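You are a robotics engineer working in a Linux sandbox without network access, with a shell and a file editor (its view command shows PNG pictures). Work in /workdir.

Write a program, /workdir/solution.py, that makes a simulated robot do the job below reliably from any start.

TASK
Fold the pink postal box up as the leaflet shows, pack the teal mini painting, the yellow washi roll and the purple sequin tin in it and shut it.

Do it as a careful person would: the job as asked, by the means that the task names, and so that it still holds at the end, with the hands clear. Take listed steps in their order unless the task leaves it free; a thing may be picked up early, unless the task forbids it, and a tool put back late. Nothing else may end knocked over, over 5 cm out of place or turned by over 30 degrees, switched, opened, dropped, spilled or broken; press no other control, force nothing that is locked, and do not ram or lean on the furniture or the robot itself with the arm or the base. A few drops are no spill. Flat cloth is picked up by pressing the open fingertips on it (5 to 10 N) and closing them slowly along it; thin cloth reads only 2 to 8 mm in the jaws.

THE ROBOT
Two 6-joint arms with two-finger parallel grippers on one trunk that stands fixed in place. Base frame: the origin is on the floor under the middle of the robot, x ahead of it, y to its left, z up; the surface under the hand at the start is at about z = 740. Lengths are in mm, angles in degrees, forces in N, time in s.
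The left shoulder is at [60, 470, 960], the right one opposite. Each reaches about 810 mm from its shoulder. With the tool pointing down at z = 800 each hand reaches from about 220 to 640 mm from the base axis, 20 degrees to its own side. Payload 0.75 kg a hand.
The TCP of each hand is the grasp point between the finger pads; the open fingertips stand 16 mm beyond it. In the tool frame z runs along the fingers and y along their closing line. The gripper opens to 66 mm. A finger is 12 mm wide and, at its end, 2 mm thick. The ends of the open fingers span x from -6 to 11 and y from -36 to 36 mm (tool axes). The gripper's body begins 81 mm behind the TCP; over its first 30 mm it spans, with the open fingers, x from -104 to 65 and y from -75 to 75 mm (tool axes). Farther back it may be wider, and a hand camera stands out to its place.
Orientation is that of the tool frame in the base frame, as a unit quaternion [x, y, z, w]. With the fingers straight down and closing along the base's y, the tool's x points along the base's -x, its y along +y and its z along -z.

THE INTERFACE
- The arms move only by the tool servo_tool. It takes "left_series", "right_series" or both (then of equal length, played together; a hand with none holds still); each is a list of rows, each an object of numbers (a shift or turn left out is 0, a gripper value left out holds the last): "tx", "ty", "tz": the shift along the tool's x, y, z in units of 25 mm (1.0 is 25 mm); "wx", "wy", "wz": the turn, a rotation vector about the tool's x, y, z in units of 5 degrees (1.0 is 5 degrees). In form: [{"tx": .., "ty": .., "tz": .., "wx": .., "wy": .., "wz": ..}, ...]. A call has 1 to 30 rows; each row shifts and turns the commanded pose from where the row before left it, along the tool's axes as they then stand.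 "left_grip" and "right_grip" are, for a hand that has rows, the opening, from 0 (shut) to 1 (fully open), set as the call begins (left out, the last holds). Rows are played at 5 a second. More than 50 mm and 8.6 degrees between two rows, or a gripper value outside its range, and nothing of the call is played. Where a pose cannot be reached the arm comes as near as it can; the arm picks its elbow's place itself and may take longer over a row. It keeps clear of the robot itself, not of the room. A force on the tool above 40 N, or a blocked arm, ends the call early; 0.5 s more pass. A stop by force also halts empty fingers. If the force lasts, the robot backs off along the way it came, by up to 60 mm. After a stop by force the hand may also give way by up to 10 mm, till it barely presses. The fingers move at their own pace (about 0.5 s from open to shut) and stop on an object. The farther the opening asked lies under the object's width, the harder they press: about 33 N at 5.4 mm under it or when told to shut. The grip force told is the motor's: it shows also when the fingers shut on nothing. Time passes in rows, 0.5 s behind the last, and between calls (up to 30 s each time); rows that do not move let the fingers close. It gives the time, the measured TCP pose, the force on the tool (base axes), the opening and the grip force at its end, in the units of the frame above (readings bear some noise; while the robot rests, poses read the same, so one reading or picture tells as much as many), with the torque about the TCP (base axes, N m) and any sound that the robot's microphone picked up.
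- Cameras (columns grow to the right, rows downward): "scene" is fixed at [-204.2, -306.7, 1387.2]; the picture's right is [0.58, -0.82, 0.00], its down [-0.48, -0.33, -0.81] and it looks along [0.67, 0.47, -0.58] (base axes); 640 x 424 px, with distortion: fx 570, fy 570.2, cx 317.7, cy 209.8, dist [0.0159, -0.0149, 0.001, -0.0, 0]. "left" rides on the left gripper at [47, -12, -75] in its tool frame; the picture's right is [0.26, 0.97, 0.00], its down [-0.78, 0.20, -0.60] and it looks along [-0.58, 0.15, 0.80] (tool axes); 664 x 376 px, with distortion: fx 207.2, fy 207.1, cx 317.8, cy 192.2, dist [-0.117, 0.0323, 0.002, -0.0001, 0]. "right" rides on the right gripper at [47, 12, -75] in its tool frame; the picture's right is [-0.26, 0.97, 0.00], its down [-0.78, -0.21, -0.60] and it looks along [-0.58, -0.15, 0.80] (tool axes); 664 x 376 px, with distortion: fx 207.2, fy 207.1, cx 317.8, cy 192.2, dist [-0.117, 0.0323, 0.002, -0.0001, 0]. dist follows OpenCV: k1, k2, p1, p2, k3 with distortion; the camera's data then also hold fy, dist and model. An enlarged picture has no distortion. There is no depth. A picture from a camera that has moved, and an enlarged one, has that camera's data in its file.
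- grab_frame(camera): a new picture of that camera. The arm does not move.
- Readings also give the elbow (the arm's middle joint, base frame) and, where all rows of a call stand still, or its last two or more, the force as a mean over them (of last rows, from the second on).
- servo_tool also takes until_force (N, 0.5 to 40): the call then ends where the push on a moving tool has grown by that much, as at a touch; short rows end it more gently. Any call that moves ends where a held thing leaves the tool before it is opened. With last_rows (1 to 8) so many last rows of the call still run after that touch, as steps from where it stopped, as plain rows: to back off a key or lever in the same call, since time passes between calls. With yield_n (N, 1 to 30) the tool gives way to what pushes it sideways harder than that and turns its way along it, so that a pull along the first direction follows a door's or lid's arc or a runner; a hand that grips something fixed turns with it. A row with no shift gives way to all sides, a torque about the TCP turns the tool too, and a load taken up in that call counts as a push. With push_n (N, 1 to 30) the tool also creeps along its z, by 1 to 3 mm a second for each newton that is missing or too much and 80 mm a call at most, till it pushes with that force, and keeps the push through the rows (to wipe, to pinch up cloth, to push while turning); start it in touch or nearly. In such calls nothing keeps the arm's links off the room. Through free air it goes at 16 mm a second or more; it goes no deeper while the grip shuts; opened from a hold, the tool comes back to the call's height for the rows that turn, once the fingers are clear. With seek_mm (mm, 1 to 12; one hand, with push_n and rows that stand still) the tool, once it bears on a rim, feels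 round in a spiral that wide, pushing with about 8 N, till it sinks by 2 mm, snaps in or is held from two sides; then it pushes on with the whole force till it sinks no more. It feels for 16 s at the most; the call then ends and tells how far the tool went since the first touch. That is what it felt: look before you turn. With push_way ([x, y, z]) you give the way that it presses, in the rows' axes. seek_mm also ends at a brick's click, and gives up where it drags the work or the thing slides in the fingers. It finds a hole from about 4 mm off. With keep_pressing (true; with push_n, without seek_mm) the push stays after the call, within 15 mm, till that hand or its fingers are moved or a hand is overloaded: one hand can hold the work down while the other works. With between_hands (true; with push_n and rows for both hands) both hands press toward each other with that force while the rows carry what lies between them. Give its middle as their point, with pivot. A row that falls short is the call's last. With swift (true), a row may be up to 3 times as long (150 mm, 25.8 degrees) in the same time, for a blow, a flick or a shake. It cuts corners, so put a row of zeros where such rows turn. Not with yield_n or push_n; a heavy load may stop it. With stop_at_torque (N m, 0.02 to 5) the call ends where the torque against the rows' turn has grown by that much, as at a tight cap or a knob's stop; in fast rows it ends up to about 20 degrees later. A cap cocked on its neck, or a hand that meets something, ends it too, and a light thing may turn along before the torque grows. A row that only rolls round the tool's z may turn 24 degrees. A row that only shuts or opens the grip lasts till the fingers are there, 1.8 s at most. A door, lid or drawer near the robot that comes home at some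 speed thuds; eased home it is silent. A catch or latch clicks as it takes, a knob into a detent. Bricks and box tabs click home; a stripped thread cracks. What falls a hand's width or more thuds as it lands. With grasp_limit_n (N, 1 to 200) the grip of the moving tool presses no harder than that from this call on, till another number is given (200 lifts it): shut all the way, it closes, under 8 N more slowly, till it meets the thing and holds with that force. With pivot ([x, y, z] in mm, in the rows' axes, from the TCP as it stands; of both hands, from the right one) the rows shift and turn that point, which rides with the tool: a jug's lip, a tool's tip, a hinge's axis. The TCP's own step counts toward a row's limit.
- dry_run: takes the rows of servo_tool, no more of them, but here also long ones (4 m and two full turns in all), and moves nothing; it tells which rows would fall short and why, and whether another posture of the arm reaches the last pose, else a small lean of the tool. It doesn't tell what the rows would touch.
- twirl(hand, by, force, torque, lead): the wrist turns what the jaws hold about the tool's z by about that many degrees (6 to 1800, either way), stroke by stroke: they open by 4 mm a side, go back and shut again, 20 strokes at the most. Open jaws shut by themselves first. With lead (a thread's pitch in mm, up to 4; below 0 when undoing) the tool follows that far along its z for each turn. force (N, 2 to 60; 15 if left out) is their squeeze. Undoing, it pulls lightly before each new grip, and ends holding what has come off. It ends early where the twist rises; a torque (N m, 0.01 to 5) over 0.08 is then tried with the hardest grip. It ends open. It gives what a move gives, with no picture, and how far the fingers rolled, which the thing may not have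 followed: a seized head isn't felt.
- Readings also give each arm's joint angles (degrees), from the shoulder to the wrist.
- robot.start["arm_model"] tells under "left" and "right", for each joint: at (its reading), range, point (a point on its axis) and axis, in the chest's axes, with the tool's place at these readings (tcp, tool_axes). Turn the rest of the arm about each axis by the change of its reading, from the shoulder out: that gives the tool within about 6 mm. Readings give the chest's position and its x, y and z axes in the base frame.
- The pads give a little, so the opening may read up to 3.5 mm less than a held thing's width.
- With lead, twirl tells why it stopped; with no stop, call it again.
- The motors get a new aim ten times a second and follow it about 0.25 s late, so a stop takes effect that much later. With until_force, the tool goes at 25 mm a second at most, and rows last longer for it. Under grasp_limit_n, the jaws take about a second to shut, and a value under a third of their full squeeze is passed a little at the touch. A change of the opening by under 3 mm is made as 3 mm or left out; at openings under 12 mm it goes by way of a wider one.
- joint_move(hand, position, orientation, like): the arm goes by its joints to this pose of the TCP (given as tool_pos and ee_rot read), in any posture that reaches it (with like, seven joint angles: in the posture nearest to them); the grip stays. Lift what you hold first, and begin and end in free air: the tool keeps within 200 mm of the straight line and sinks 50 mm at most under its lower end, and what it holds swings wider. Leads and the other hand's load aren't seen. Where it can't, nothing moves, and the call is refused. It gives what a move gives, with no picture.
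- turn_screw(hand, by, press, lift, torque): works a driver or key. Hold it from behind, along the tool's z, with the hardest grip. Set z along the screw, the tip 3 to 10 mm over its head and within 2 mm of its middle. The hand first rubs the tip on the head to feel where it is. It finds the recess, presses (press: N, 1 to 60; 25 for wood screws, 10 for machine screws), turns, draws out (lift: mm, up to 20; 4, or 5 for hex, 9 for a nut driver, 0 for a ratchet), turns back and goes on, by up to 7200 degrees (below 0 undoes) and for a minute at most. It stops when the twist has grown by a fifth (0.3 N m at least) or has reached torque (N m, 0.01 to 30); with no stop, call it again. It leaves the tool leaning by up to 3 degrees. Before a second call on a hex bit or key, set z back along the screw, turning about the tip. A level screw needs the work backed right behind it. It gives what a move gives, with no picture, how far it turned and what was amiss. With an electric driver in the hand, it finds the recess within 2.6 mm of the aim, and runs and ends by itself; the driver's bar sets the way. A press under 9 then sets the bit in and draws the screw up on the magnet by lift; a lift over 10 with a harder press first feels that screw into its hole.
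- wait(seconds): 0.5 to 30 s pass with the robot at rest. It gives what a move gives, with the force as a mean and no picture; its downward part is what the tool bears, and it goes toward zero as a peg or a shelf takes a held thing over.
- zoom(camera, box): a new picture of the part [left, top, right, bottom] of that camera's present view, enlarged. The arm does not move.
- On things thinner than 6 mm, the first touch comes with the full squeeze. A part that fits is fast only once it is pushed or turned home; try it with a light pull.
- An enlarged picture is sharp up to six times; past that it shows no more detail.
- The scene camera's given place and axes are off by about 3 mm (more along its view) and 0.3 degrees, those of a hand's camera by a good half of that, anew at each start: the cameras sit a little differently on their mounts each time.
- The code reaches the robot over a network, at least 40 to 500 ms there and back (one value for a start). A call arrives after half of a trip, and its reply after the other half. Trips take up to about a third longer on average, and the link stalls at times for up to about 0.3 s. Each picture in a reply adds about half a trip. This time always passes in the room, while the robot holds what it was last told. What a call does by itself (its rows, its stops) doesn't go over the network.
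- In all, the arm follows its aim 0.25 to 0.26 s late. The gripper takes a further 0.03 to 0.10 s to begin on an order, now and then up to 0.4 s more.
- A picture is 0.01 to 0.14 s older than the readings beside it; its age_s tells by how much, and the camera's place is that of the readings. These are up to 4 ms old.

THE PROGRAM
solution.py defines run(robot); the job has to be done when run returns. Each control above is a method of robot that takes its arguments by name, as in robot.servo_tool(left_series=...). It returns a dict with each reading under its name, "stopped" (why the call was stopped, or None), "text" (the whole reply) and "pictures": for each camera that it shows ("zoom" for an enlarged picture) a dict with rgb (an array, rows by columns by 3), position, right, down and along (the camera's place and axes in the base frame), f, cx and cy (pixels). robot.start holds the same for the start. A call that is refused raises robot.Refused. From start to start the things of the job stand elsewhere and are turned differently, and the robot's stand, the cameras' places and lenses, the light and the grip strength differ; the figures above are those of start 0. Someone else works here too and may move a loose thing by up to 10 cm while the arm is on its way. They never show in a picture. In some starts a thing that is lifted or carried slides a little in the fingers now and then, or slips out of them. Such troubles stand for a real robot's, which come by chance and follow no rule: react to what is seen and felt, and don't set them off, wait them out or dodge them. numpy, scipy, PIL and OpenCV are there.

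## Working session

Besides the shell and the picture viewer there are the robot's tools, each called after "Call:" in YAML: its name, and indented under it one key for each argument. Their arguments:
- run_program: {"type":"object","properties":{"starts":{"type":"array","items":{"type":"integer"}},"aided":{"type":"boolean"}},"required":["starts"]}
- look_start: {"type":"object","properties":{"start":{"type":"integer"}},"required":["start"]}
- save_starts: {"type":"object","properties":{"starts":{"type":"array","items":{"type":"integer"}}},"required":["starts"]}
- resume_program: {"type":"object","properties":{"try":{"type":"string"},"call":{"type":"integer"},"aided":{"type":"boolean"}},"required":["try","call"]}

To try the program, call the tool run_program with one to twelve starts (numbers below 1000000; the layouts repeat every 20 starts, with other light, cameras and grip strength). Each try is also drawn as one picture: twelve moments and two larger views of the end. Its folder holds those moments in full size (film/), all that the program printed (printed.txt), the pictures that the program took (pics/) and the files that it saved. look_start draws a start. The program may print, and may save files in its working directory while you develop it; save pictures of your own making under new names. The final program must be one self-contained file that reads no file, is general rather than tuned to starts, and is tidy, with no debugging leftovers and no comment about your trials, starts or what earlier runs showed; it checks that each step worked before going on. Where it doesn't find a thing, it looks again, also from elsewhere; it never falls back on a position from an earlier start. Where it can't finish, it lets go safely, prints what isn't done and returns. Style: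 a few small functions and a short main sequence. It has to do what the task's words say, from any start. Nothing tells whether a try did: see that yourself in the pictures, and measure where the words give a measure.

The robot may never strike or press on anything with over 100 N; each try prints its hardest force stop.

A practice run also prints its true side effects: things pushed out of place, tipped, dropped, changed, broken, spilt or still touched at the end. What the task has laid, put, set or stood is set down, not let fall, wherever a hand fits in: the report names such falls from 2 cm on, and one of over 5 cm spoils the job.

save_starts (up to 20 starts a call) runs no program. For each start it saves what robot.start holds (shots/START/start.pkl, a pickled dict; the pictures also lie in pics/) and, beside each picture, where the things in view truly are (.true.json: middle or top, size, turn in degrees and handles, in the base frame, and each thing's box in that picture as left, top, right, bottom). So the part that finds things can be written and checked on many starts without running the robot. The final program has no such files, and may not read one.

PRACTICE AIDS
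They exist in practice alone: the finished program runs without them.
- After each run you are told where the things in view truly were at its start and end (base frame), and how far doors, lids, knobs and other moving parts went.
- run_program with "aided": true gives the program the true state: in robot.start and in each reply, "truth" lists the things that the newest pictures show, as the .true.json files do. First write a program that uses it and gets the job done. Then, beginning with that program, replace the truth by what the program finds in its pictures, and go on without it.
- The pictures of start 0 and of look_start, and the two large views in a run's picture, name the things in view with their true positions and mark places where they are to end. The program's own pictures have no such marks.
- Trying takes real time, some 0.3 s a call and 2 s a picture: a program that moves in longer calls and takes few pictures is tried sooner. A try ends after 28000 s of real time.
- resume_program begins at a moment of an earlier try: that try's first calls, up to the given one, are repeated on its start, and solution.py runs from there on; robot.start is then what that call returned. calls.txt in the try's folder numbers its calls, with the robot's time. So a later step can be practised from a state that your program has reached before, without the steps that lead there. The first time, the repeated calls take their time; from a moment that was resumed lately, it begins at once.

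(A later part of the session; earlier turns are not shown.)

```bash
cd /workdir/dev && cat h_fold.py i_tray.py j_lid.py; for f in e29.py e30.py e31.py; do echo "#### $f"; cat $f; done
```

```text
def closing(way, lean=0.0, tilt=0.0):
    """Tool axes: fingers down with y along way, then the tips swung by lean toward y and by tilt toward x."""
    return np.column_stack([np.cross(way, -Z), way, -Z]) @ Rx(-lean) @ Ry(tilt)


class Plant:
    """A hand with one fingertip planted beside a crease, so that the other finger can work the panel."""

    def __init__(self, rig, hand, name, along, way):
        self.rig, self.hand, self.box, self.way, self.name = rig, hand, rig.box, way, name
        _, crease, self.out, outline = PANELS[name]
        self.crease = V(*crease, CARD) + along * np.abs(np.cross(self.out, Z))
        self.length = max((np.array(outline) - crease) @ self.out[:2])
        self.outer = way @ self.out

    def pose(self, inside, width, rock, height=0):
        R = closing(self.way, rock * self.outer)
        return self.box.pose(self.crease - inside * self.out + height * Z, R, (0, -self.outer * width / 2, 0))

    def tip(self):
        """How far inside the crease and how high above the card the planted fingertip is."""
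        at = self.box.local(self.rig.pose(self.hand), (0, -self.outer * self.rig.arms[self.hand].width / 2, 0)) - self.crease
        return -at @ self.out, at[2]

    def tell(self, label):
        w = self.rig.arms[self.hand].width
        o = self.box.local(self.rig.pose(self.hand), (0, self.outer * w / 2, 0))[2] - CARD
        tell(self.rig, label + " w%.1f in %.1f z %.1f outer z %.1f %s" % (w, *self.tip(), o, self.rig.arms[self.hand].force.round()))

    def play(self, poses, width=None, **options):
        self.rig.play({self.hand: poses}, free=False, width=width, **options)

    def outer_height(self):
        return self.box.local(self.rig.pose(self.hand), (0, self.outer * 33, 0))[2] - self.crease[2]

    def rock(self, inside, width, first, last, step=4.5, press=10, **options):
        angles = np.linspace(first, last, int(abs(last - first) / step) + 2)[1:]
        self.play([self.pose(inside, width, a, 2 * sin(a)) for a in angles], press=press, way=-Z - 0.8 * self.out, **options)

    def edge_pose(self, gap, rock, height):
        """The open hand with the outer fingertip gap outside the flat panel's edge."""
        point = self.crease + (self.length + gap) * self.out + (height - CARD) * Z
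        return self.box.pose(point, closing(self.way, rock * self.outer), (0, self.outer * 33, 0))

    def lift(self, angle=55, squeeze=14, lean=-2.0):
        self.rig.travel(self.hand, self.edge_pose(4, -6, 8), 840, width=66)
        self.play([self.edge_pose(4, -6, h) for h in (5, 2, 0, -1)], press=[0, 0, 0, 1]); self.tell("outer")
        self.crease[2] += self.outer_height() + CARD
        self.play([self.edge_pose(g, -6, 0) for g in (3, 1.5, 0, -1.5, -3, -4.5, -6)], press=2, way=-Z - 2 * self.out); self.tell("slid")
        inside = self.tip()[0] + 0.3
        self.play([self.pose(inside, 66, a, h) for a, h in ((-4.5, 2.2), (-3, 0.5), (lean, 0), (lean, 0))], press=[2, 2, 5, 9]); self.tell("press")
        inside = self.tip()[0]
        self.play([self.pose(inside, 65, lean)] * 3, 0, grasp_limit_n=squeeze, press=9); self.tell("shut")
        w = self.rig.arms[self.hand].width
        for a, b, step in ((lean, 10, 2), (10, 30, 3), (30, angle, 4), (angle, 21, 5)):
            self.rock(inside, w, a, b, step); self.tell("rock")
            if self.rig.arms[self.hand].width < 50: raise Failed("lost")
        if self.length == 68: self.rig.grip(self.hand, 0, grasp_limit_n=200); self.tell("hard")
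        self.play([self.pose(inside, 66, 21, 1)] * 2 + [self.pose(inside, 66, a, 0.5) for a in (16, 11, 6, 1)], 66, grasp_limit_n=200, press=[4, 4, 3, 3, 2, 1]); self.tell("open")
        self.play([self.pose(inside, 66, 0, h) for h in (2, 4, 4)]); self.tell("out")

    def held(self, radius, angle, rock, width=CARD):
        """The pose with the outer fingertip on the panel's outer face, at this distance from the crease."""
        point = (self.crease - CARD / 2 * Z + radius * (cos(angle) * self.out + sin(angle) * Z)
                 + CARD / 2 * (sin(angle) * self.out - cos(angle) * Z))
        return self.box.pose(point, closing(self.way, rock * self.outer), (0, self.outer * width / 2, 0))

    def pinch(self):
        rest = self.box.angles[self.name]
        inside = 66 - self.length * cos(rest) - 6
        self.rig.move(self.hand, self.pose(inside, 66, 0, 4)); self.tell("over")
        self.radius = self.length * (1 - sin(rest)) + 5
        self.play([self.pose(inside + 2, 66, 0, 3)] * 4, 0, grasp_limit_n=14); self.tell("shut")
        self.play(between(self.pose(inside + 2, 66, 0, 3), self.held(self.radius, 90, 0), 5, 5), grasp_limit_n=200); self.tell("up")

    def overfold(self, angle):
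        r = self.radius
        self.play([self.held(r, 90, 0)] * 6, push_n=3); self.tell("seat"); print(self.rig.reply["text"][-300:])
        self.play([self.held(r, a, a - 90) for a in np.linspace(90, angle, 11)], push_n=3); self.tell("rock")

    def unhand(self, first, last):
        r = self.radius
        self.play([self.held(r, a, a - 90) for a in np.linspace(first, last, 11)]); self.tell("back")
        self.play([self.held(r, last, last - 90)] * 2 + [self.held(r + s, last, last - 90) for s in (15, 35, 55)], 30)

    def flatten(self, first):
        r = self.radius
        for w, a, rock in ((7, first + 3, first - 92), (12, first + 7, first - 97), (18, first + 12, first - 107), (26, first + 18, first - 125)):
            self.play([self.held(r, a, rock, w)] * 2, w, press=8); self.tell("open")
        self.play([self.held(r, a, rock, 26) for a, rock in zip(np.linspace(first + 18, 180, 6), np.linspace(first - 125, 0, 6))], press=12); self.tell("push")
        self.play([self.held(r, a, 0, 26) for a in np.linspace(180, 110, 8)] + [self.held(r + 25, 100, 0, 26), self.held(r + 55, 95, 0, 26)], press=[8, 6, 4, 3, 2, 1, 0, 0, 0, 0])


SIGN = {"near": -1, "far": 1, "front": -1, "back": 1}


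def raised(pose, height):
    return pose[0] + height * Z, pose[1]


def hold_down(rig, hand, pose, press=11):
    rig.travel(hand, raised(pose, 6), width=66)
    rig.play({hand: [raised(pose, 2), pose, pose]}, free=False, press=[0, press / 2, press])


def hold_front(rig):
    poses = [rig.box.pose((0, -190, CARD), closing(X, 0, tilt)) for tilt in (22, 28, 34, 38)]
    hold_down(rig, "right", next((p for p in poses if rig.arms["right"].margin([p]) > 12), poses[-1]))


def fold_ear(rig, side, end, angle, hold):
    name, s, arm = "%s %s ear" % (side, end), SIGN[side], rig.arms["left"]

    def held(a, face, wall=90):
        return rig.box.folded({side + " side": wall, name: a}).pinch(name, (121 * s, 108 * SIGN[end]), -s * X, face)

    first, rest = rig.box.angles[name], 0.6 * angle - 6
    face = max((1, -1), key=lambda f: arm.margin([held(a, f) for a in np.linspace(first, angle, 20)]))
    print(name, face, arm.margin([held(a, face) for a in np.linspace(first, angle, 20)]))
    over = held(first, face, rig.box.angles[side + " side"])[0], held(first, face)[1]
    rig.travel("left", over, 855, width=36, grasp_limit_n=200)
    rig.play({"left": between(over, held(first, face), 5, 5)}, free=False, width=0)
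    for a, b in ((first, 90), (90, angle), (angle, rest)):
        rig.play({"left": [held(c, face) for c in np.linspace(a, b, int(abs(b - a) / 8) + 2)[1:]]}, free=False)
        if b == angle: rig.robot.wait(seconds=hold); tell(rig, "top")
    rig.play({"left": [held(rest, face)] * 2 + [raised(held(rest, face), h) for h in (15, 35, 55)]}, width=24)


def side_grip(box, wall=90, back=0.0):
    return box.folded({"far side": wall}).pinch("far side", (120, 29), (-cos(32), -sin(32), 0), 1, back)


def curl_pose(box, wall, curl, width, lean, tilt=0.0, reach=45, at=10):
    """The right hand with its leading fingertip on the outer face of the inner wall."""
    point = Box((0, 0, 0), {"front": wall, "top": curl, "inner": curl}).at((at, -143.5 - reach, 0), "inner") - BOARD_Z * Z
    return box.pose(point, closing(Y, lean, -22 * (1 - lean / 48)), (0, width / 2, 0))


def roll_front(rig, spot):
    L, R = rig.arms["left"], rig.arms["right"]
    rig.move("right", raised(rig.pose("right"), 60))
    there = Box(spot, rig.box.angles)
    rig.travel("right", there.pose((10, -250, 60), closing(Y, 48)), 820, width=0)
    rest = rig.box.angles["far side"]
    rig.travel("left", side_grip(rig.box, rest, 45), 855, width=36, grasp_limit_n=200)
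    rig.move("left", side_grip(rig.box, rest))
    rig.play({"left": between(side_grip(rig.box, rest), side_grip(rig.box, rest + 3), 5, 1)}, free=False, width=0); tell(rig, "pinch %.1f" % L.width, "left")
    rig.move("left", raised(side_grip(rig.box, rest), 55), raised(side_grip(there, rest), 55))
    rig.box = there
    rig.move("right", there.pose((10, -240, 27), closing(Y, 48)), there.pose((10, -198, 27), closing(Y, 48))); tell(rig,'under')
    steps = np.linspace(0, 1, 11)
    rig.play({"left": [raised(side_grip(there, rest + s * (88 - rest)), 55 * (1 - s)) for s in steps],
              "right": [raised(curl_pose(there, 45 * s, 9 * s, 0, 48, reach=55), 30 * (1 - s)) for s in steps]}, free=False); tell(rig,'45')
    rig.play({"left": [side_grip(there, 88)] * 2}, free=False, press=6)
    there = rig.box = truth(rig); mark(rig, "curl")
    curl_front(rig)


def curl_front(rig):
    L, R, there = rig.arms["left"], rig.arms["right"], rig.box
    rig.play({"right": [curl_pose(there, w, 10, min(66, 7 * (w - 45)), 48, reach=57) for w in np.linspace(48, 84, 10)]}, free=False, width=66); tell(rig, "84")
    for a, b in ((12, 30), (32, 52)):
        rig.play({"right": [curl_pose(there, 87, c, 66, 48 - (c - 10) / 6, reach=57 - (c - 10) / 4) for c in np.linspace(a, b, 8)]}, free=False); tell(rig, str(b))
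    for first, last in ((52, 60), (60, 68), (68, 76), (76, 83), (83, 90)):
        span = lambda c: min(66, 7 + 2 * 47 * cos(c) + 3 * sin(c))
        wall = lambda c: 87 + (c - 52) * 3 / 38
        rig.play({"right": [curl_pose(there, wall(c), c, span(c), 180 - wall(c) - c, reach=47) for c in np.linspace(first, last, 4)[1:]]}, free=False, width=span(last) * (last < 90))
        print(R.width, rig.reply["right_grip_force"], R.force, L.force); tell(rig, str(last))
    snap_hand(rig, "left"); snap_hand(rig, "right")


def front_grip(box, back=0.0):
    return box.pinch("front", (0, -98, 5), (sin(22), cos(22), 0), 1, back)


def wing_grip(box, side, back=0.0):
    s = SIGN[side]
    return box.pinch(side + " wing", (113 * s, 218), (-s * sin(20), -cos(20), 0), s, back)


def flap_grip(box, back=0.0):
    return box.pinch("flap", (0, 302), (-sin(12), -cos(12), 0), -1, back)


def work(rig, grips, angles, step=6, **options):
    """Folds the box to these angles with the hands that hold it."""
    states = rig.box.toward(angles, step)
    rig.play({hand: [grip(box) for box in states] for hand, grip in grips.items()}, free=False, **options)
    rig.box = states[-1]


def lid_push(box, back, lid, along, lean, width, gap=0.0):
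    """The left hand's rear fingertip on the outer face of the lid, this far from its crease."""
    return box.folded({"back": back, "lid": lid}).pose((0, 137.2 + along, -gap), closing(Y, -lean, -12),
                                                       (0, width / 2, 0), "lid")


def front_push(box, y, z):
    return box.pose((0, y, z), closing(-X, 0, -66), (9, 0, 0))


def glide(*keys, count=8):
    """Rows of numbers that go from key to key."""
    return [row for a, b in zip(keys, keys[1:]) for row in np.linspace(a, b, count + 1)[1:]]
#### e29.py
FROM=("050_start8",87)
def trial(rig):
    box=rig.box
    for side,s,Ns in (("far side",1,(0,4,10,18)),("near side",-1,(0,4))):
        def P(a,r=58):
            return box.folded({side:a}).at((s*(71.5+r),-20,0),side), closing(X,-s*10)
        rig.travel("left",P(50),855,width=0)
        rig.play({"left":[P(a) for a in np.linspace(55,140,18)]},free=False); tell(rig,"140","left")
        for N in Ns:
            rig.play({"left":[P(a) for a in (143,146,148,148)]},free=False,press=N); tell(rig,"N%d"%N,"left")
        if s<0: rig.robot.wait(seconds=20); tell(rig,"wait")
        rig.play({"left":[P(a) for a in np.linspace(145,70,14)]+[raised(P(65),40)]},free=False); tell(rig,"rest")
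        rig.robot.wait(seconds=20); tell(rig,"wait")
#### e30.py
FROM=("059_start8",176)
def lid_truth(rig):
    t=truth(rig).angles; rig.box=rig.box.folded({k:t[k] for k in ("back","lid","flap")})
def trial(rig):
    L,R=rig.arms["left"],rig.arms["right"]
    rig.grip("left",30); rig.travel("left",(V(420,500,1020),pointing(-90,20,0)))
    box=rig.box=truth(rig).folded({"front":90,"top":90,"inner":90})
    rig.travel("right",front_grip(box,50),840,width=36); rig.move("right",front_grip(box)); rig.grip("right",0); tell(rig,"grip %.1f"%R.width)
    work(rig,{"right":front_grip},{"floor":30},4)
    rig.box=rig.box.folded({"back":-4,"lid":-2})
    for side in ("near","far"):
        n=side+" wing"; b=rig.box
        g=lambda b,back=0: wing_grip(b,side,back)
        rig.travel("left",g(b,50),980,width=66); rig.move("left",g(b)); rig.grip("left",0); tell(rig,"pinch %.1f"%L.width)
        if side=="near":
            work(rig,{"right":front_grip,"left":g},{"floor":0,"back":88,"lid":4},4); tell(rig,"back")
        work(rig,{"left":g},{"back":32,"lid":0},4)
        for a in (140,150,160):
            work(rig,{"left":g},{n:a},8); tell(rig,"%d %s"%(a,L.force))
        snap(rig,"over",r=260,at=(0,100,60))
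        rig.robot.wait(seconds=10)
        work(rig,{"left":g},{n:92},8)
        rig.grip("left",16); rig.move("left",g(rig.box,40)); snap(rig,"rest",r=260,at=(0,100,60)); lid_truth(rig)
    mark(rig,"wings")
    b=rig.box; g=flap_grip
    rig.travel("left",g(b,40),960,width=66); rig.move("left",g(b)); rig.grip("left",0); tell(rig,"pinch %.1f"%L.width)
    work(rig,{"left":g},{"back":15,"lid":10,"flap":60},4); tell(rig,"60")
    work(rig,{"left":g},{"back":3,"lid":6,"flap":137},4); snap(rig,"137",r=260,at=(0,100,60))
    work(rig,{"left":g},{"back":15,"lid":10,"flap":70},4)
    rig.grip("left",16); rig.move("left",g(rig.box,50)); snap(rig,"rest",r=260,at=(0,100,60)); lid_truth(rig)
#### e31.py
FROM=("062_start8",225)
def trial(rig):
    L,R=rig.arms["left"],rig.arms["right"]
    rig.grip("right",30); rig.move("right",front_grip(rig.box,60))
    box=rig.box=truth(rig)
    rig.move("left",raised(rig.pose("left"),30)); rig.move("right",raised(rig.pose("right"),30))
    old=pickle.loads(pickle.load(open("/workdir/runs/025_start8/states.pkl","rb"))[43])
    for h,a in rig.arms.items():
        rig.swing(h,rig.pose(h)); a.lags=old["arms"][h]["lags"]; a.lag_fit=old["arms"][h]["lag_fit"]
    p=front_push(box,-61,73)
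    rig.travel("right",raised(p,8),860,width=60); rig.play({"right":[raised(p,3),p,p]},free=False,press=[0,4,8]); tell(rig,"stop","right",(9,0,0))
    rig.travel("left",lid_push(box,21,0,135,60,0,40),930,width=0)
    def push(*keys,count=8,**o):
        rig.play({"left":[lid_push(box,*k) for k in glide(*keys,count=count)]},free=False,**o); tell(rig,str(keys[-1])+str(rig.pose("left")[0]-lid_push(box,*keys[-1])[0]))
        if "T" in rig.robot.__dict__ and (rig.robot.T["box"]["tilt"]>8 or np.linalg.norm(rig.pose("left")[0]-lid_push(box,*keys[-1])[0])>14): snap(rig,"x"); raise Failed("tilt")
    push((21,0,135,60,0,40),(21,0,95,60,0,25),(40,0,85,60,0,12),count=5); snap(rig,"40",r=230,at=(0,60,60))
    push((40,0,85,60,0,12),(65,2,90,60,0,0),(90,0,100,60,0,0)); push((90,0,100,60,0),(90,2,98,60,66),count=3,width=66); snap(rig,"up",r=200,at=(0,0,60))
    push((90,2,98,60,66),(90,48,93,8,66),count=12); snap(rig,"48",r=200,at=(0,0,60)); snap_hand(rig,"left")
    push((90,48,93,8,66),(89,51,85,0,60),count=4,width=60)
    push((89,51,85,0,60),(88,54,66,0,52),count=5,width=52); snap_hand(rig,"left")
    push((88,54,66,0,52),(89,71,70,0,52)); snap(rig,"71",r=200,at=(0,0,60)); snap_hand(rig,"left")
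    rig.move("right",front_push(box,-66,80),front_push(box,-150,100))
    push((89,71,70,0,52),(90,72,70,30,66),width=66)
    push((90,72,70,30,66),(90,92,85,30,66)); snap(rig,"92",r=200,at=(0,0,60))
    rig.move("left",raised(rig.pose("left"),110)); tell(rig,"off"); rig.robot.wait(seconds=30); snap(rig,"end",r=200,at=(0,0,60)); snap_hand(rig,"right")
```

```bash
cd /workdir/dev && cat dbg.py fake.py dry.py ld.py t15.py t16.py
```

```text
import pickle, json, os, time
np.set_printoptions(precision=1, suppress=True, linewidth=200)
import signal
T0 = time.time()
def watchdog():
    def stop(*a): raise SystemExit("watchdog: 60 s of computing without a call")
    try: signal.signal(signal.SIGVTALRM, stop); signal.setitimer(signal.ITIMER_VIRTUAL, 60)
    except ValueError: pass
class Spy:
    """Development wrapper: counts calls, keeps the truth."""
    def __init__(s, robot, n=0, T=None):
        s.r = robot; s.n = n; s.T = T or {}; s.start = robot.start; s.Refused = robot.Refused; s.see(robot.start); s.fresh=set()
    def see(s, r):
        t = r.get("truth") or []
        s.fresh=set()
        for t in (t if isinstance(t, list) else t.get("things", [])):
            k=t["name"].replace("pink postal box", "").strip() or "box"; s.T[k] = t; s.fresh.add(k)
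        if "lid" in s.fresh and "back wall" not in s.fresh and "back wall" in s.T and s.T["box"]["tilt"] < 3:
            d = np.array(s.T["lid"]["pivot"]) - s.T["box"]["centre"]; s.T["back wall"]["now"] = np.degrees(np.arctan2(d[2], np.hypot(*d[:2]) - 66.5))
    def __getattr__(s, name):
        def call(**kw):
            if "rig" in s.__dict__ and s.n not in STATES: STATES[s.n] = state_of(s.rig)
            s.n += 1
            if time.time() - T0 > 3000 or s.n > 2500: raise SystemExit("watchdog: too long")
            watchdog()
            r = getattr(s.r, name)(**kw); s.see(r)
            for l in r["text"].split("\n"):
                if any(w in l.lower() for w in ("sound", "heard", "short", "click", "microphone")): print("   [%d] %s" % (s.n, l[:200]))
            return r
        return call
def true_box(T):
    b = np.array(T["box"]["centre"]); b[2] = 751
    for a, c in (("lid flap", "inner wall"), ("lid", "inner wall"), ("back wall", "inner wall")):
        if a in T and c in T:
            d = np.array(T[a]["pivot"]) - T[c]["pivot"]; return b, -np.degrees(np.arctan2(d[0], d[1]))
    return b, T["box"]["yaw"]
STATES = {}
def state_of(rig):
    return pickle.dumps({"arms": {h: dict(a.__dict__) for h, a in rig.arms.items()}, "n": rig.robot.n, "T": rig.robot.T,
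          "rig": {k: (v.__dict__ if k == "box" else v) for k, v in rig.__dict__.items() if k not in ("arms", "robot", "reply")}})
def mark(rig, name): print("MARK", name, "call", rig.robot.n)
def load(robot, run, n):
    if isinstance(n, str): st = pickle.load(open("/workdir/runs/%s/ck_%s.pkl" % (run, n), "rb"))
    else: st = pickle.loads(pickle.load(open("/workdir/runs/%s/states.pkl" % run, "rb"))[n])
    rig = Rig.__new__(Rig); rig.robot = Spy(robot, st["n"], st["T"]); rig.arms = {h: Arm(h) for h in SHOULDER}
    for h, a in rig.arms.items(): a.__dict__.update(st["arms"][h])
    rig.__dict__.update(st["rig"]); rig.robot.rig = rig
    if "box" in st["rig"]: rig.box = Box.__new__(Box); rig.box.__dict__.update(st["rig"]["box"])
    return rig
def fresh(robot):
    spy = Spy(robot); rig = Rig(spy); spy.rig = rig; return rig
def run(robot):
    import traceback
    rig = load(robot, *FROM) if FROM else fresh(robot)
    try: trial(rig)
    except Exception: print("".join(traceback.format_exc().splitlines(True)[-9:]))
    finally:
        STATES[rig.robot.n] = state_of(rig); pickle.dump(STATES, open("states.pkl", "wb")); print("END call", rig.robot.n, "real %.0f s" % (time.time() - T0))
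SHORT = {"left side": "Ln", "right side": "Rf", "left front ear": "efn", "right front ear": "eff", "left back ear": "ebn", "right back ear": "ebf",
         "front wall": "F", "wall top": "T", "inner wall": "I", "back wall": "B", "lid": "Lid", "left lid wing": "wn", "right lid wing": "wf", "lid flap": "flap"}
SNAPS = []
def snap(rig, label, at=None, r=170, keep=True):
    """Zoomed scene picture, with the true state printed."""
    sp = rig.robot; T = sp.T
    if not hasattr(rig, "scene0"): rig.scene0 = dict(rig.picture("scene"), rgb=None)
    v = View(rig.scene0); c = V(*T["box"]["centre"]) + (V(0, 0, 40) if at is None else V(*at))
    u = v.project(c); s = r * v.focal[0] / np.linalg.norm(c - v.place)
    z = rig.zoom("scene", [max(0, u[0] - s), max(0, u[1] - s * .66), min(640, u[0] + s), min(424, u[1] + s * .66)])
    tell(rig, label)
    im = np.ascontiguousarray(z["rgb"][..., ::-1]); cv2.putText(im, label, (5, 22), 0, .7, (0, 255, 255), 2)
    if keep: SNAPS.append(cv2.resize(im, (480, 317), interpolation=cv2.INTER_AREA)); sheet()
def snap_hand(rig, hand, label=""):
    im = np.ascontiguousarray(rig.picture(hand)["rgb"][..., ::-1]); cv2.putText(im, label, (5, 22), 0, .7, (0, 255, 255), 2)
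    SNAPS.append(cv2.resize(im, (480, 317), interpolation=cv2.INTER_AREA)); sheet()
def sheet():
    n = 3 if len(SNAPS) <= 9 else 4
    ims = SNAPS + [SNAPS[0] * 0] * (-len(SNAPS) % n)
    cv2.imwrite("sheet.png", np.vstack([np.hstack(ims[i:i + n]) for i in range(0, len(ims), n)]))

_play = Rig.play
def play_saved(self, *a, **k):
    STATES[self.robot.n] = state_of(self); return _play(self, *a, **k)
Rig.play = play_saved

TRUE_NAME = {"near side": "left side", "far side": "right side", "near front ear": "left front ear", "far front ear": "right front ear", "near back ear": "left back ear",
             "far back ear": "right back ear", "front": "front wall", "top": "wall top", "inner": "inner wall", "back": "back wall", "lid": "lid", "flap": "lid flap",
             "near wing": "left lid wing", "far wing": "right lid wing"}
def truth(rig, look=True):
    """The true box in the program's own frame."""
    if look: rig.picture("scene")
    sp = rig.robot; T = sp.T
    angles = {k: T[t]["now"] for k, t in TRUE_NAME.items() if t in T}
    def res(x):
        b = Box(x, angles); r = list(b.at((0, 0, 0))[:2] - T["box"]["centre"][:2]) + [x[2] - T["box"]["yaw"]]
        for k, t in TRUE_NAME.items():
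            if t in sp.fresh and k in ("front", "top", "inner", "back", "lid", "flap", "near side", "far side"):
                r += list(b.at((*PANELS[k][1], 1.5), k)[:2] - T[t]["pivot"][:2])
        return r
    x = least_squares(res, V(*T["box"]["centre"][:2], T["box"]["yaw"])).x
    if "shift3" not in rig.__dict__: rig.shift3 = rig.spot - x
    return Box(x + rig.shift3, angles)
def tell(rig, label, hand=None, finger=(0, 0, 0)):
    sp = rig.robot; T = sp.T; b = T["box"]
    print("[%d] %s | %d %d %d y%d t%d |" % (sp.n, label, *b["centre"], b["yaw"], b["tilt"]),
          " ".join("%s=%.0f%s" % (s_, T[k]["now"], "" if k in sp.fresh else "?") for k, s_ in SHORT.items() if k in T and abs(T[k]["now"]) > 1.5 and not (T.get("inner wall", {"now": 0})["now"] > 85 and s_ in ("Ln", "Rf", "efn", "eff", "ebn", "ebf", "F", "T", "I") and abs(T[k]["now"] - 90) < (6 if s_ in "TI" else 2))),
          *([] if hand is None else [rig.box.local(rig.pose(hand), finger), rig.arms[hand].force.round()]))

def startup(rig):
    for h in REST: rig.swing(h,REST[h])
    rig.spot,rig.fix=find_blank(rig)
    for h in REST: calibrate(rig,h,rig.spot)
    rig.box=truth(rig); print(rig.shift3); mark(rig,"cal")
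def zoom_at(rig, hand, point, r=50, label=""):
    v = rig.arms[hand].true_view(View(rig.picture(hand))); u = v.project(point)
    z = rig.zoom(hand, [max(0, u[0] - r), max(0, u[1] - r * .66), min(664, u[0] + r), min(376, u[1] + r * .66)])
    im = np.ascontiguousarray(z["rgb"][..., ::-1]); im = cv2.convertScaleAbs(im, alpha=1.6); cv2.putText(im, label, (5, 22), 0, .7, (0, 255, 255), 2)
    SNAPS.append(cv2.resize(im, (480, 317), interpolation=cv2.INTER_AREA)); sheet()
"""Offline kinematic stand-in for the robot: joint limits, table, trunk and hand-to-hand clearance."""
import sys, traceback
from scipy.spatial import cKDTree
def cuboid(xr, yr, dr, n=10):
    g = np.array(np.meshgrid(*[np.linspace(a, b, max(2, int(abs(b - a) / n) + 1)) for a, b in (xr, yr, dr)], indexing="ij")).reshape(3, -1).T
    on = np.any([(g[:, i] == r[0]) | (g[:, i] == r[1]) for i, r in enumerate((xr, yr, dr))], axis=0)
    return g[on] * V(1, 1, -1)
BODY = np.vstack([cuboid((-30, 30), (-76, 76), (88, 118)), cuboid((30, 64), (-30, 30), (88, 108)), cuboid((-114, -40), (-30, 30), (112, 155)), cuboid((-33, 33), (-33, 33), (118, 250))])
def hand_cloud(w):
    f = [(x, s * (w / 2 + o), -d) for d in np.arange(0, 88, 6.0) for x in (max(-26, -6 - d * .32), 0, min(26, 9 + d * .28)) for o in (0, min(28, 2 + d * .42)) for s in (1, -1)]
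    return np.vstack([f, BODY])
def arm_cloud(h, q, w):
    e, wr, p, R = links(h, q); c = hand_cloud(w) @ R.T + p + TIP * R[:, 2]
    d = unit(wr - e); a = unit(np.cross(d, Z)); b = np.cross(d, a)
    return np.vstack([c, [e + t * (wr - e) + 38 * (cos(k) * a + sin(k) * b) for t in np.linspace(0, 1, 16) for k in range(0, 360, 45)]])
class FakeRobot:
    Refused = RuntimeError
    def __init__(s, q=None):
        s.q = q or {h: inverse(h, *REST[h]) for h in SHOULDER}; s.w = dict.fromkeys(SHOULDER, 66.0); s.n = 0; s.cmd = {h: forward(h, s.q[h]) for h in SHOULDER}; s.start = s.reply(); s.log = {}; s.t = 0; s.shut = 2.0
    def reply(s):
        r = {"stopped": None, "text": "heard: click, click"}
        for h in SHOULDER:
            p, R = forward(h, s.q[h]); q = s.q[h] * (V(-1, 1, 1, -1, 1, -1) if h == "left" else 1)
            r.update({h + "_tool_pos": p, h + "_ee_rot": Rotation.from_matrix(R).as_quat(), h + "_joint angles": np.insert(q, 2, 0), h + "_width": s.w[h], h + "_contact_force": [0, 0, 0], h + "_grip_force": 0})
        return r
    def where(s):
        f = [f for f in traceback.extract_stack()[:-2] if f.name not in ("play", "play_saved", "move", "travel", "grip", "servo_tool", "joint_move", "<module>", "work", "check", "settle", "call")]
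        return "/".join("%s:%d" % (x.name, x.lineno) for x in f[-2:])
    def check(s, before):
        c = {h: arm_cloud(h, s.q[h], s.w[h]) for h in SHOULDER}
        v = {"hands": cKDTree(c["left"]).query(c["right"], distance_upper_bound=60)[0].min() - 12}
        for h in SHOULDER:
            if np.allclose(before[h], s.q[h]): continue
            m = np.r_[s.q[h] - JOINT_LOW, JOINT_HIGH - s.q[h], s.q[h][2] - 14]
            v["%s j%d" % (h, [1, 2, 3, 4, 5, 6, 1, 2, 3, 4, 5, 6, 3][m.argmin()])] = m.min() - 8
            v[h + " table"] = c[h][60:, 2].min() - 750
            v[h + " jump"] = 30 - np.abs(s.q[h] - before[h]).max()
            v[h + " trunk"] = min([99] + list(c[h][np.abs(c[h][:, 1]) < 600][:, 0][c[h][np.abs(c[h][:, 1]) < 600][:, 2] < 960] - 165))
        bad = {k: x for k, x in v.items() if x < 0}
        if bad:
            at = s.where()
            for k, x in bad.items(): s.log[at, k] = min(x, s.log.get((at, k), 0))
    def servo_tool(s, **k):
        s.n += 1
        for h in SHOULDER:
            if h + "_grip" in k: s.w[h] = max(s.shut, 66 * k[h + "_grip"])
        n = max(len(k.get(h + "_series", [])) for h in SHOULDER); s.t += n / 5 + .9
        for i in range(n):
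            before = dict(s.q)
            for h in SHOULDER:
                if h + "_series" in k:
                    r = k[h + "_series"][i]; p, R = s.cmd[h]
                    s.cmd[h] = p + R @ V(*[25 * r.get(a, 0) for a in ("tx", "ty", "tz")]), R @ turn([5 * r.get(a, 0) for a in ("wx", "wy", "wz")])
                    s.q[h] = inverse(h, *s.cmd[h], s.q[h])
            if i % 2 == (n - 1) % 2: s.check(before)
        return s.reply()
    def joint_move(s, hand, position, orientation):
        s.cmd[hand] = V(*position), Rotation.from_quat(orientation).as_matrix(); s.q[hand] = inverse(hand, *s.cmd[hand]); return s.reply()
    def wait(s, seconds): s.t += seconds; return s.reply()
    def report(s):
        for (at, k), x in s.log.items(): print("   !", at, k, round(x))
        print("   calls", s.n, "time %.0f" % s.t)
Arm.lag = lambda s, q, lean: np.zeros(6)
Arm.learn_lag = lambda s, b: None
STIFFNESS = STIFFNESS * 1e3
Rig.play = _play
def truth(rig, look=True): return rig.box
def tell(*a, **k): pass
snap = snap_hand = zoom_at = mark = tell
def fake_rig(box):
    rig = Rig(FakeRobot()); rig.box = box
    for a in rig.arms.values(): a.error = a.error * 0; a.command = a.read_pose
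    return rig
def fake_from(run, n):
    st = pickle.loads(pickle.load(open("/workdir/runs/%s/states.pkl" % run, "rb"))[n]); q = {}
    for h in SHOULDER:
        a = Arm(h); a.__dict__.update(st["arms"][h]); p, R = a.true_pose(); q[h] = inverse(h, p - TIP * R[:, 2], R, a.q)
    rig = Rig(FakeRobot(q)); rig.__dict__.update(st["rig"]); rig.box = Box(st["rig"]["box"]["spot"], st["rig"]["box"]["angles"])
    for a in rig.arms.values(): a.error = a.error * 0; a.command = a.read_pose
    return rig
import sys
exec(open('ld.py').read()); exec(open('fake.py').read()); exec(compile(open(sys.argv[1]).read(),"exp","exec"))
rig=fake_from(*FROM); trial(rig); rig.robot.report()
import glob
exec("".join(open('/workdir/dev/'+f).read() for f in "a_math.py b_arm.py c_rig.py d_cam.py e_blank.py f_cal.py".split()+sorted(f.split('/')[-1] for f in glob.glob('/workdir/dev/[g-k]_*.py'))+["dbg.py"]))
exec(open('ld.py').read())
def things(s,cam="scene"):
    d=json.load(open(glob.glob('../shots/%d/pics/*%s.true.json'%(s,cam))[0])); return {t["name"]:t for t in (d if isinstance(d,list) else d['things'])}
if __name__=="__main__":
  for s in range(20):
    st=pickle.load(open('../shots/%d/start.pkl'%s,'rb')); T=things(s); v=View(st["pictures"]["scene"]); b=T["pink postal box"]; spot=(*b["centre"][:2],b["yaw"])
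    im=cv2.GaussianBlur(v.rgb.astype(np.float32),(0,0),.7)
    def col(P):
        c=sample(im,v.project(P)); c=c[np.isfinite(c[:,0])]; c=c[c.sum(1)>130]
        if not len(c): return "      --      "
        c=np.median(c,0); return "%4d %4d %3d|"%(100*np.log(c[0]/c[1]),100*np.log(c[2]/c[1]),c.mean())
    ring=lambda n,r: col(V(*T[n]["centre"])+[(r*cos(a),r*sin(a),8) for a in range(0,360,20)]) if n in T else "      --      "
    print("%2d"%s,v.place.round().astype(int),col(placed(RIM-10*RIM_OUT,spot)),col(placed(RIM+10*RIM_OUT,spot)),col(placed([(175,y,-8) for y in range(-420,-200,10)],spot)),ring("teal mini painting",22),ring("yellow washi roll",17),ring("purple sequin tin",12))
exec(open('t15.py').read().split("if __name__")[0])
# corners read off the contact sheet: bottom-left, bottom-right, top-right, top-left (None = hidden)
C={2:[(891,129),(983,76),None,(838,47)],4:[(1741,109),(1820,158),(1885,59),(1771,6)],5:[(191,337),(274,370),(310,315),(213,283)],6:[(565,328),(644,376),(678,322),(586,271)],
7:[(861,390),(919,325),(873,264),(791,327)],8:[(1382,359),(1447,442),(1522,387),(1438,282)],9:[(1641,428),(1695,338),(1640,265),(1549,379)],13:[(1379,609),(1440,693),(1536,595),(1446,517)],
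14:[(1657,631),(1699,591),(1661,537),(1590,580)],16:[(562,863),(644,926),(711,843),(603,779)],17:[(969,866),(1054,920),(1115,828),(1000,771)],18:[(1335,858),(1391,878),(1410,847),(1347,825)],3:[(1350,89),(1424,143),(1465,91),(1379,30)]}
for s in range(20):
    st=pickle.load(open('../shots/%d/start.pkl'%s,'rb')); T=things(s); v=View(st["pictures"]["scene"]); b=T["pink postal box"]; o=V(*b["centre"][:2],740); B=T["parcel project board"]
    line="%2d board %s yaw %d/%d"%(s,(V(*B["centre"])-o)[:2],B["yaw"],b["yaw"])
    if s in C:
        def P(x):
            u=V(-sin(x[2]),cos(x[2]),0); up=V(cos(x[2])*sin(x[3]),sin(x[2])*sin(x[3]),cos(x[3])); c=o+V(x[0],x[1],0)
            return np.array([c+u*x[4]/2,c-u*x[4]/2,c-u*x[4]/2+up*x[5],c+u*x[4]/2+up*x[5]])
        k=[i for i in range(4) if C[s][i]]; px=(np.array([C[s][i] for i in k])%V(384,254))*640/384
        f=least_squares(lambda x:np.r_[(v.project(P(x))[k]-px).ravel(),(x[5]-210)/20],V(280,0,0,30,297,210))
        line+=" leaflet %s err %.1f ends %s %s"%(f.x.round(),np.abs(f.fun).max(),(P(f.x)[0]-o)[:2].round(),(P(f.x)[1]-o)[:2].round())
    print(line)
```

```bash
cd /workdir && ls; ls runs | tail -30; awk '/the box$/{f=1} f' runs/044_start8/solution.py | sed -n '66,330p'
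```

```text
__pycache__
dev
pics
runs
shots
solution.py
start0
039_start8
040_start8
041_start8
042_start8
043_start8
044_start8
045_start8
046_start8
047_start8
048_start8
049_start8
050_start8
051_start8
052_start8
053_start8
054_start8
055_start8
056_start8
057_start8
058_start8
059_start8
060_start8
061_start8
062_start8
063_start8
064_start8
065_start8
066_start8
067_start8
068_start8
    def __init__(self, rig, hand, name, along, way):
        self.rig, self.hand, self.box, self.way, self.name = rig, hand, rig.box, way, name
        _, crease, self.out, outline = PANELS[name]
        self.crease = V(*crease, CARD) + along * np.abs(np.cross(self.out, Z))
        self.length = max((np.array(outline) - crease) @ self.out[:2])
        self.outer = way @ self.out

    def pose(self, inside, width, rock, height=0):
        R = closing(self.way, rock * self.outer)
        return self.box.pose(self.crease - inside * self.out + height * Z, R, (0, -self.outer * width / 2, 0))

    def tip(self):
        """How far inside the crease and how high above the card the planted fingertip is."""
        at = self.box.local(self.rig.pose(self.hand), (0, -self.outer * self.rig.arms[self.hand].width / 2, 0)) - self.crease
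        return -at @ self.out, at[2]

    def tell(self, label):
        w = self.rig.arms[self.hand].width
        o = self.box.local(self.rig.pose(self.hand), (0, self.outer * w / 2, 0))[2] - CARD
        tell(self.rig, label + " w%.1f in %.1f z %.1f outer z %.1f %s" % (w, *self.tip(), o, self.rig.arms[self.hand].force.round()))

    def play(self, poses, width=None, **options):
        self.rig.play({self.hand: poses}, free=False, width=width, **options)

    def outer_height(self):
        return self.box.local(self.rig.pose(self.hand), (0, self.outer * 33, 0))[2] - self.crease[2]

    def rock(self, inside, width, first, last, step=4.5):
        angles = np.linspace(first, last, int(abs(last - first) / step) + 2)[1:]
        self.play([self.pose(inside, width, a, 2 * sin(a)) for a in angles], press=np.interp(angles, (20, 38), (9, 3)))

    def edge_pose(self, gap, rock, height):
        """The open hand with the outer fingertip gap outside the flat panel's edge."""
        point = self.crease + (self.length + gap) * self.out + (height - CARD) * Z
        return self.box.pose(point, closing(self.way, rock * self.outer), (0, self.outer * 33, 0))

    def lift(self, angle=55, squeeze=7, lean=-2.0):
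        self.rig.travel(self.hand, self.edge_pose(4, -6, 8), 840, width=66)
        self.play([self.edge_pose(4, -6, h) for h in (5, 2, 0, -1)], press=[0, 0, 0, 1]); self.tell("outer")
        self.crease[2] += self.outer_height() + CARD
        self.play([self.edge_pose(g, -6, 0) for g in (3, 1.5, 0, -1.5, -3, -4.5, -6)], press=2, way=-Z - 2 * self.out); self.tell("slid")
        inside = self.tip()[0] + 0.3
        self.play([self.pose(inside, 66, a, h) for a, h in ((-4.5, 2.2), (-3, 0.5), (lean, 0), (lean, 0))], press=[2, 2, 5, 9]); self.tell("press")
        inside = self.tip()[0]
        self.play([self.pose(inside, 65, lean)] * 3, 0, grasp_limit_n=squeeze, press=9); self.tell("shut")
        w = self.rig.arms[self.hand].width
        for a, b, step in ((lean, 10, 2), (10, 30, 3), (30, angle, 3)):
            self.rock(inside, w, a, b, step); self.tell("rock")
            if self.rig.arms[self.hand].width < 55: raise Failed("lost")
        if self.length == 68: self.rig.grip(self.hand, 0, grasp_limit_n=200); self.tell("hard")
        self.play([self.pose(inside, 66, angle, 2)] * 2 + [self.pose(inside, 66, a, 2) for a in (50, 45, 40)], 66, grasp_limit_n=200); self.tell("open")
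        self.play([self.pose(inside + h * 0.6, 66, 38, h) for h in (4, 8, 14, 22, 35)]); self.tell("out")

    def held(self, radius, angle, rock, width=CARD):
        """The pose with the outer fingertip on the panel's outer face, at this distance from the crease."""
        point = (self.crease - CARD / 2 * Z + radius * (cos(angle) * self.out + sin(angle) * Z)
                 + CARD / 2 * (sin(angle) * self.out - cos(angle) * Z))
        return self.box.pose(point, closing(self.way, rock * self.outer), (0, self.outer * width / 2, 0))

    def pinch(self):
        rest = self.box.angles[self.name]
        inside = 66 - self.length * cos(rest) - 6
        self.rig.move(self.hand, self.pose(inside, 66, 0, 45), self.pose(inside, 66, 0, 4)); self.tell("over")
        self.radius = self.length * (1 - sin(rest)) + 5
        self.play([self.pose(inside + 2, 66, 0, 3)] * 4, 0, grasp_limit_n=14); self.tell("shut")
        self.play(between(self.pose(inside + 2, 66, 0, 3), self.held(self.radius, 90, 0), 5, 5), grasp_limit_n=200); self.tell("up")

    def overfold(self, angle):
        r = self.radius
        self.play([self.held(r, a, a - 90) for a in np.linspace(90, angle, 11)]); self.tell("rock")

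    def unhand(self, first, last):
        r = self.radius
        self.play([self.held(r, a, a - 90) for a in np.linspace(first, last, 11)]); self.tell("back")
        self.play([self.held(r, last, last - 90)] * 2 + [self.held(r + s, last, last - 90) for s in (15, 35, 55)], 30)

    def flatten(self, first):
        r = self.radius
        for w, a, rock in ((7, first + 3, first - 92), (12, first + 7, first - 97), (18, first + 12, first - 107), (26, first + 18, first - 125)):
            self.play([self.held(r, a, rock, w)] * 2, w, press=8); self.tell("open")
        self.play([self.held(r, a, rock, 26) for a, rock in zip(np.linspace(first + 18, 180, 6), np.linspace(first - 125, 0, 6))], press=12); self.tell("push")
        self.play([self.held(r, a, 0, 26) for a in np.linspace(180, 110, 8)] + [self.held(r + 25, 100, 0, 26), self.held(r + 55, 95, 0, 26)], press=[8, 6, 4, 3, 2, 1, 0, 0, 0, 0])


import pickle, json, os, time
np.set_printoptions(precision=1, suppress=True, linewidth=200)
import signal
T0 = time.time()
def watchdog():
    def stop(*a): raise SystemExit("watchdog: 60 s of computing without a call")
    try: signal.signal(signal.SIGVTALRM, stop); signal.setitimer(signal.ITIMER_VIRTUAL, 60)
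    except ValueError: pass
class Spy:
    """Development wrapper: counts calls, keeps the truth."""
    def __init__(s, robot, n=0, T=None):
        s.r = robot; s.n = n; s.T = T or {}; s.start = robot.start; s.Refused = robot.Refused; s.see(robot.start); s.fresh=set()
    def see(s, r):
        t = r.get("truth") or []
        s.fresh=set()
        for t in (t if isinstance(t, list) else t.get("things", [])):
            k=t["name"].replace("pink postal box", "").strip() or "box"; s.T[k] = t; s.fresh.add(k)
    def __getattr__(s, name):
        def call(**kw):
            if "rig" in s.__dict__ and s.n not in STATES: STATES[s.n] = state_of(s.rig)
            s.n += 1
            if time.time() - T0 > 3000 or s.n > 2500: raise SystemExit("watchdog: too long")
            watchdog()
            r = getattr(s.r, name)(**kw); s.see(r)
            for l in r["text"].split("\n"):
                if any(w in l.lower() for w in ("sound", "heard", "short", "click", "microphone")): print("   [%d] %s" % (s.n, l[:200]))
            return r
        return call
def true_box(T):
    b = np.array(T["box"]["centre"]); b[2] = 751
    for a, c in (("lid flap", "inner wall"), ("lid", "inner wall"), ("back wall", "inner wall")):
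        if a in T and c in T:
            d = np.array(T[a]["pivot"]) - T[c]["pivot"]; return b, -np.degrees(np.arctan2(d[0], d[1]))
    return b, T["box"]["yaw"]
STATES = {}
def state_of(rig):
    return pickle.dumps({"arms": {h: dict(a.__dict__) for h, a in rig.arms.items()}, "n": rig.robot.n, "T": rig.robot.T,
          "rig": {k: (v.__dict__ if k == "box" else v) for k, v in rig.__dict__.items() if k not in ("arms", "robot", "reply")}})
def mark(rig, name): print("MARK", name, "call", rig.robot.n)
def load(robot, run, n):
    if isinstance(n, str): st = pickle.load(open("/workdir/runs/%s/ck_%s.pkl" % (run, n), "rb"))
    else: st = pickle.loads(pickle.load(open("/workdir/runs/%s/states.pkl" % run, "rb"))[n])
    rig = Rig.__new__(Rig); rig.robot = Spy(robot, st["n"], st["T"]); rig.arms = {h: Arm(h) for h in SHOULDER}
    for h, a in rig.arms.items(): a.__dict__.update(st["arms"][h])
    rig.__dict__.update(st["rig"]); rig.robot.rig = rig
    if "box" in st["rig"]: rig.box = Box.__new__(Box); rig.box.__dict__.update(st["rig"]["box"])
    return rig
def fresh(robot):
    spy = Spy(robot); rig = Rig(spy); spy.rig = rig; return rig
def run(robot):
    import traceback
    rig = load(robot, *FROM) if FROM else fresh(robot)
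    try: trial(rig)
    except Exception: print("".join(traceback.format_exc().splitlines(True)[-9:]))
    finally:
        STATES[rig.robot.n] = state_of(rig); pickle.dump(STATES, open("states.pkl", "wb")); print("END call", rig.robot.n, "real %.0f s" % (time.time() - T0))
SHORT = {"left side": "Ln", "right side": "Rf", "left front ear": "efn", "right front ear": "eff", "left back ear": "ebn", "right back ear": "ebf",
         "front wall": "F", "wall top": "T", "inner wall": "I", "back wall": "B", "lid": "Lid", "left lid wing": "wn", "right lid wing": "wf", "lid flap": "flap"}
SNAPS = []
def snap(rig, label, at=None, r=170, keep=True):
    """Zoomed scene picture, with the true state printed."""
    sp = rig.robot; T = sp.T
    if not hasattr(rig, "scene0"): rig.scene0 = dict(rig.picture("scene"), rgb=None)
    v = View(rig.scene0); c = V(*T["box"]["centre"]) + (V(0, 0, 40) if at is None else V(*at))
    u = v.project(c); s = r * v.focal[0] / np.linalg.norm(c - v.place)
    z = rig.zoom("scene", [max(0, u[0] - s), max(0, u[1] - s * .66), min(640, u[0] + s), min(424, u[1] + s * .66)])
    tell(rig, label)
    im = np.ascontiguousarray(z["rgb"][..., ::-1]); cv2.putText(im, label, (5, 22), 0, .7, (0, 255, 255), 2)
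    if keep: SNAPS.append(cv2.resize(im, (480, 317), interpolation=cv2.INTER_AREA)); sheet()
def snap_hand(rig, hand, label=""):
    im = np.ascontiguousarray(rig.picture(hand)["rgb"][..., ::-1]); cv2.putText(im, label, (5, 22), 0, .7, (0, 255, 255), 2)
    SNAPS.append(cv2.resize(im, (480, 317), interpolation=cv2.INTER_AREA)); sheet()
def sheet():
    n = 3 if len(SNAPS) <= 9 else 4
    ims = SNAPS + [SNAPS[0] * 0] * (-len(SNAPS) % n)
    cv2.imwrite("sheet.png", np.vstack([np.hstack(ims[i:i + n]) for i in range(0, len(ims), n)]))

_play = Rig.play
def play_saved(self, *a, **k):
    STATES[self.robot.n] = state_of(self); return _play(self, *a, **k)
Rig.play = play_saved

TRUE_NAME = {"near side": "left side", "far side": "right side", "near front ear": "left front ear", "far front ear": "right front ear", "near back ear": "left back ear",
             "far back ear": "right back ear", "front": "front wall", "top": "wall top", "inner": "inner wall", "back": "back wall", "lid": "lid", "flap": "lid flap",
             "near wing": "left lid wing", "far wing": "right lid wing"}
def truth(rig, look=True):
    """The true box in the program's own frame."""
    if look: rig.picture("scene")
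    sp = rig.robot; T = sp.T
    angles = {k: T[t]["now"] for k, t in TRUE_NAME.items() if t in T}
    def res(x):
        b = Box(x, angles); r = list(b.at((0, 0, 0))[:2] - T["box"]["centre"][:2]) + [x[2] - T["box"]["yaw"]]
        for k, t in TRUE_NAME.items():
            if t in sp.fresh and k in ("front", "top", "inner", "back", "lid", "flap", "near side", "far side"):
                r += list(b.at((*PANELS[k][1], 1.5), k)[:2] - T[t]["pivot"][:2])
        return r
    x = least_squares(res, V(*T["box"]["centre"][:2], T["box"]["yaw"])).x
    if "shift3" not in rig.__dict__: rig.shift3 = rig.spot - x
    return Box(x + rig.shift3, angles)
def tell(rig, label, hand=None, finger=(0, 0, 0)):
    sp = rig.robot; T = sp.T; b = T["box"]
    print("[%d] %s | %d %d %d y%d t%d |" % (sp.n, label, *b["centre"], b["yaw"], b["tilt"]),
          " ".join("%s=%.0f%s" % (s_, T[k]["now"], "" if k in sp.fresh else "?") for k, s_ in SHORT.items() if k in T and abs(T[k]["now"]) > 1.5),
          *([] if hand is None else [rig.box.local(rig.pose(hand), finger), rig.arms[hand].force.round()]))

def startup(rig):
    for h in REST: rig.swing(h,REST[h])
    rig.spot,rig.fix=find_blank(rig)
    for h in REST: calibrate(rig,h,rig.spot)
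    rig.box=truth(rig); print(rig.shift3); mark(rig,"cal")
FROM=("025_start8",43)
def trial(rig):
    for name,along,a2,way,goal in(("far side",78,20,X,139),("near side",78,20,X,139),("far wing",220,220,X,145)):
        p=Plant(rig,"left",name,along,way)
        if along!=a2: p.length=68
        p.lift(); rig.box=truth(rig); tell(rig,"rest")
        p=Plant(rig,"left",name,a2,way); p.pinch()
        if rig.robot.T[TRUE_NAME[name]]["now"]<70: snap_hand(rig,"left"); snap(rig,"x"); return
        p.overfold(goal)
        if along!=a2: p.unhand(goal,82)
        else: p.flatten(goal)
        rig.box=truth(rig); snap(rig,"rest",r=230,at=(0,60,30))
```

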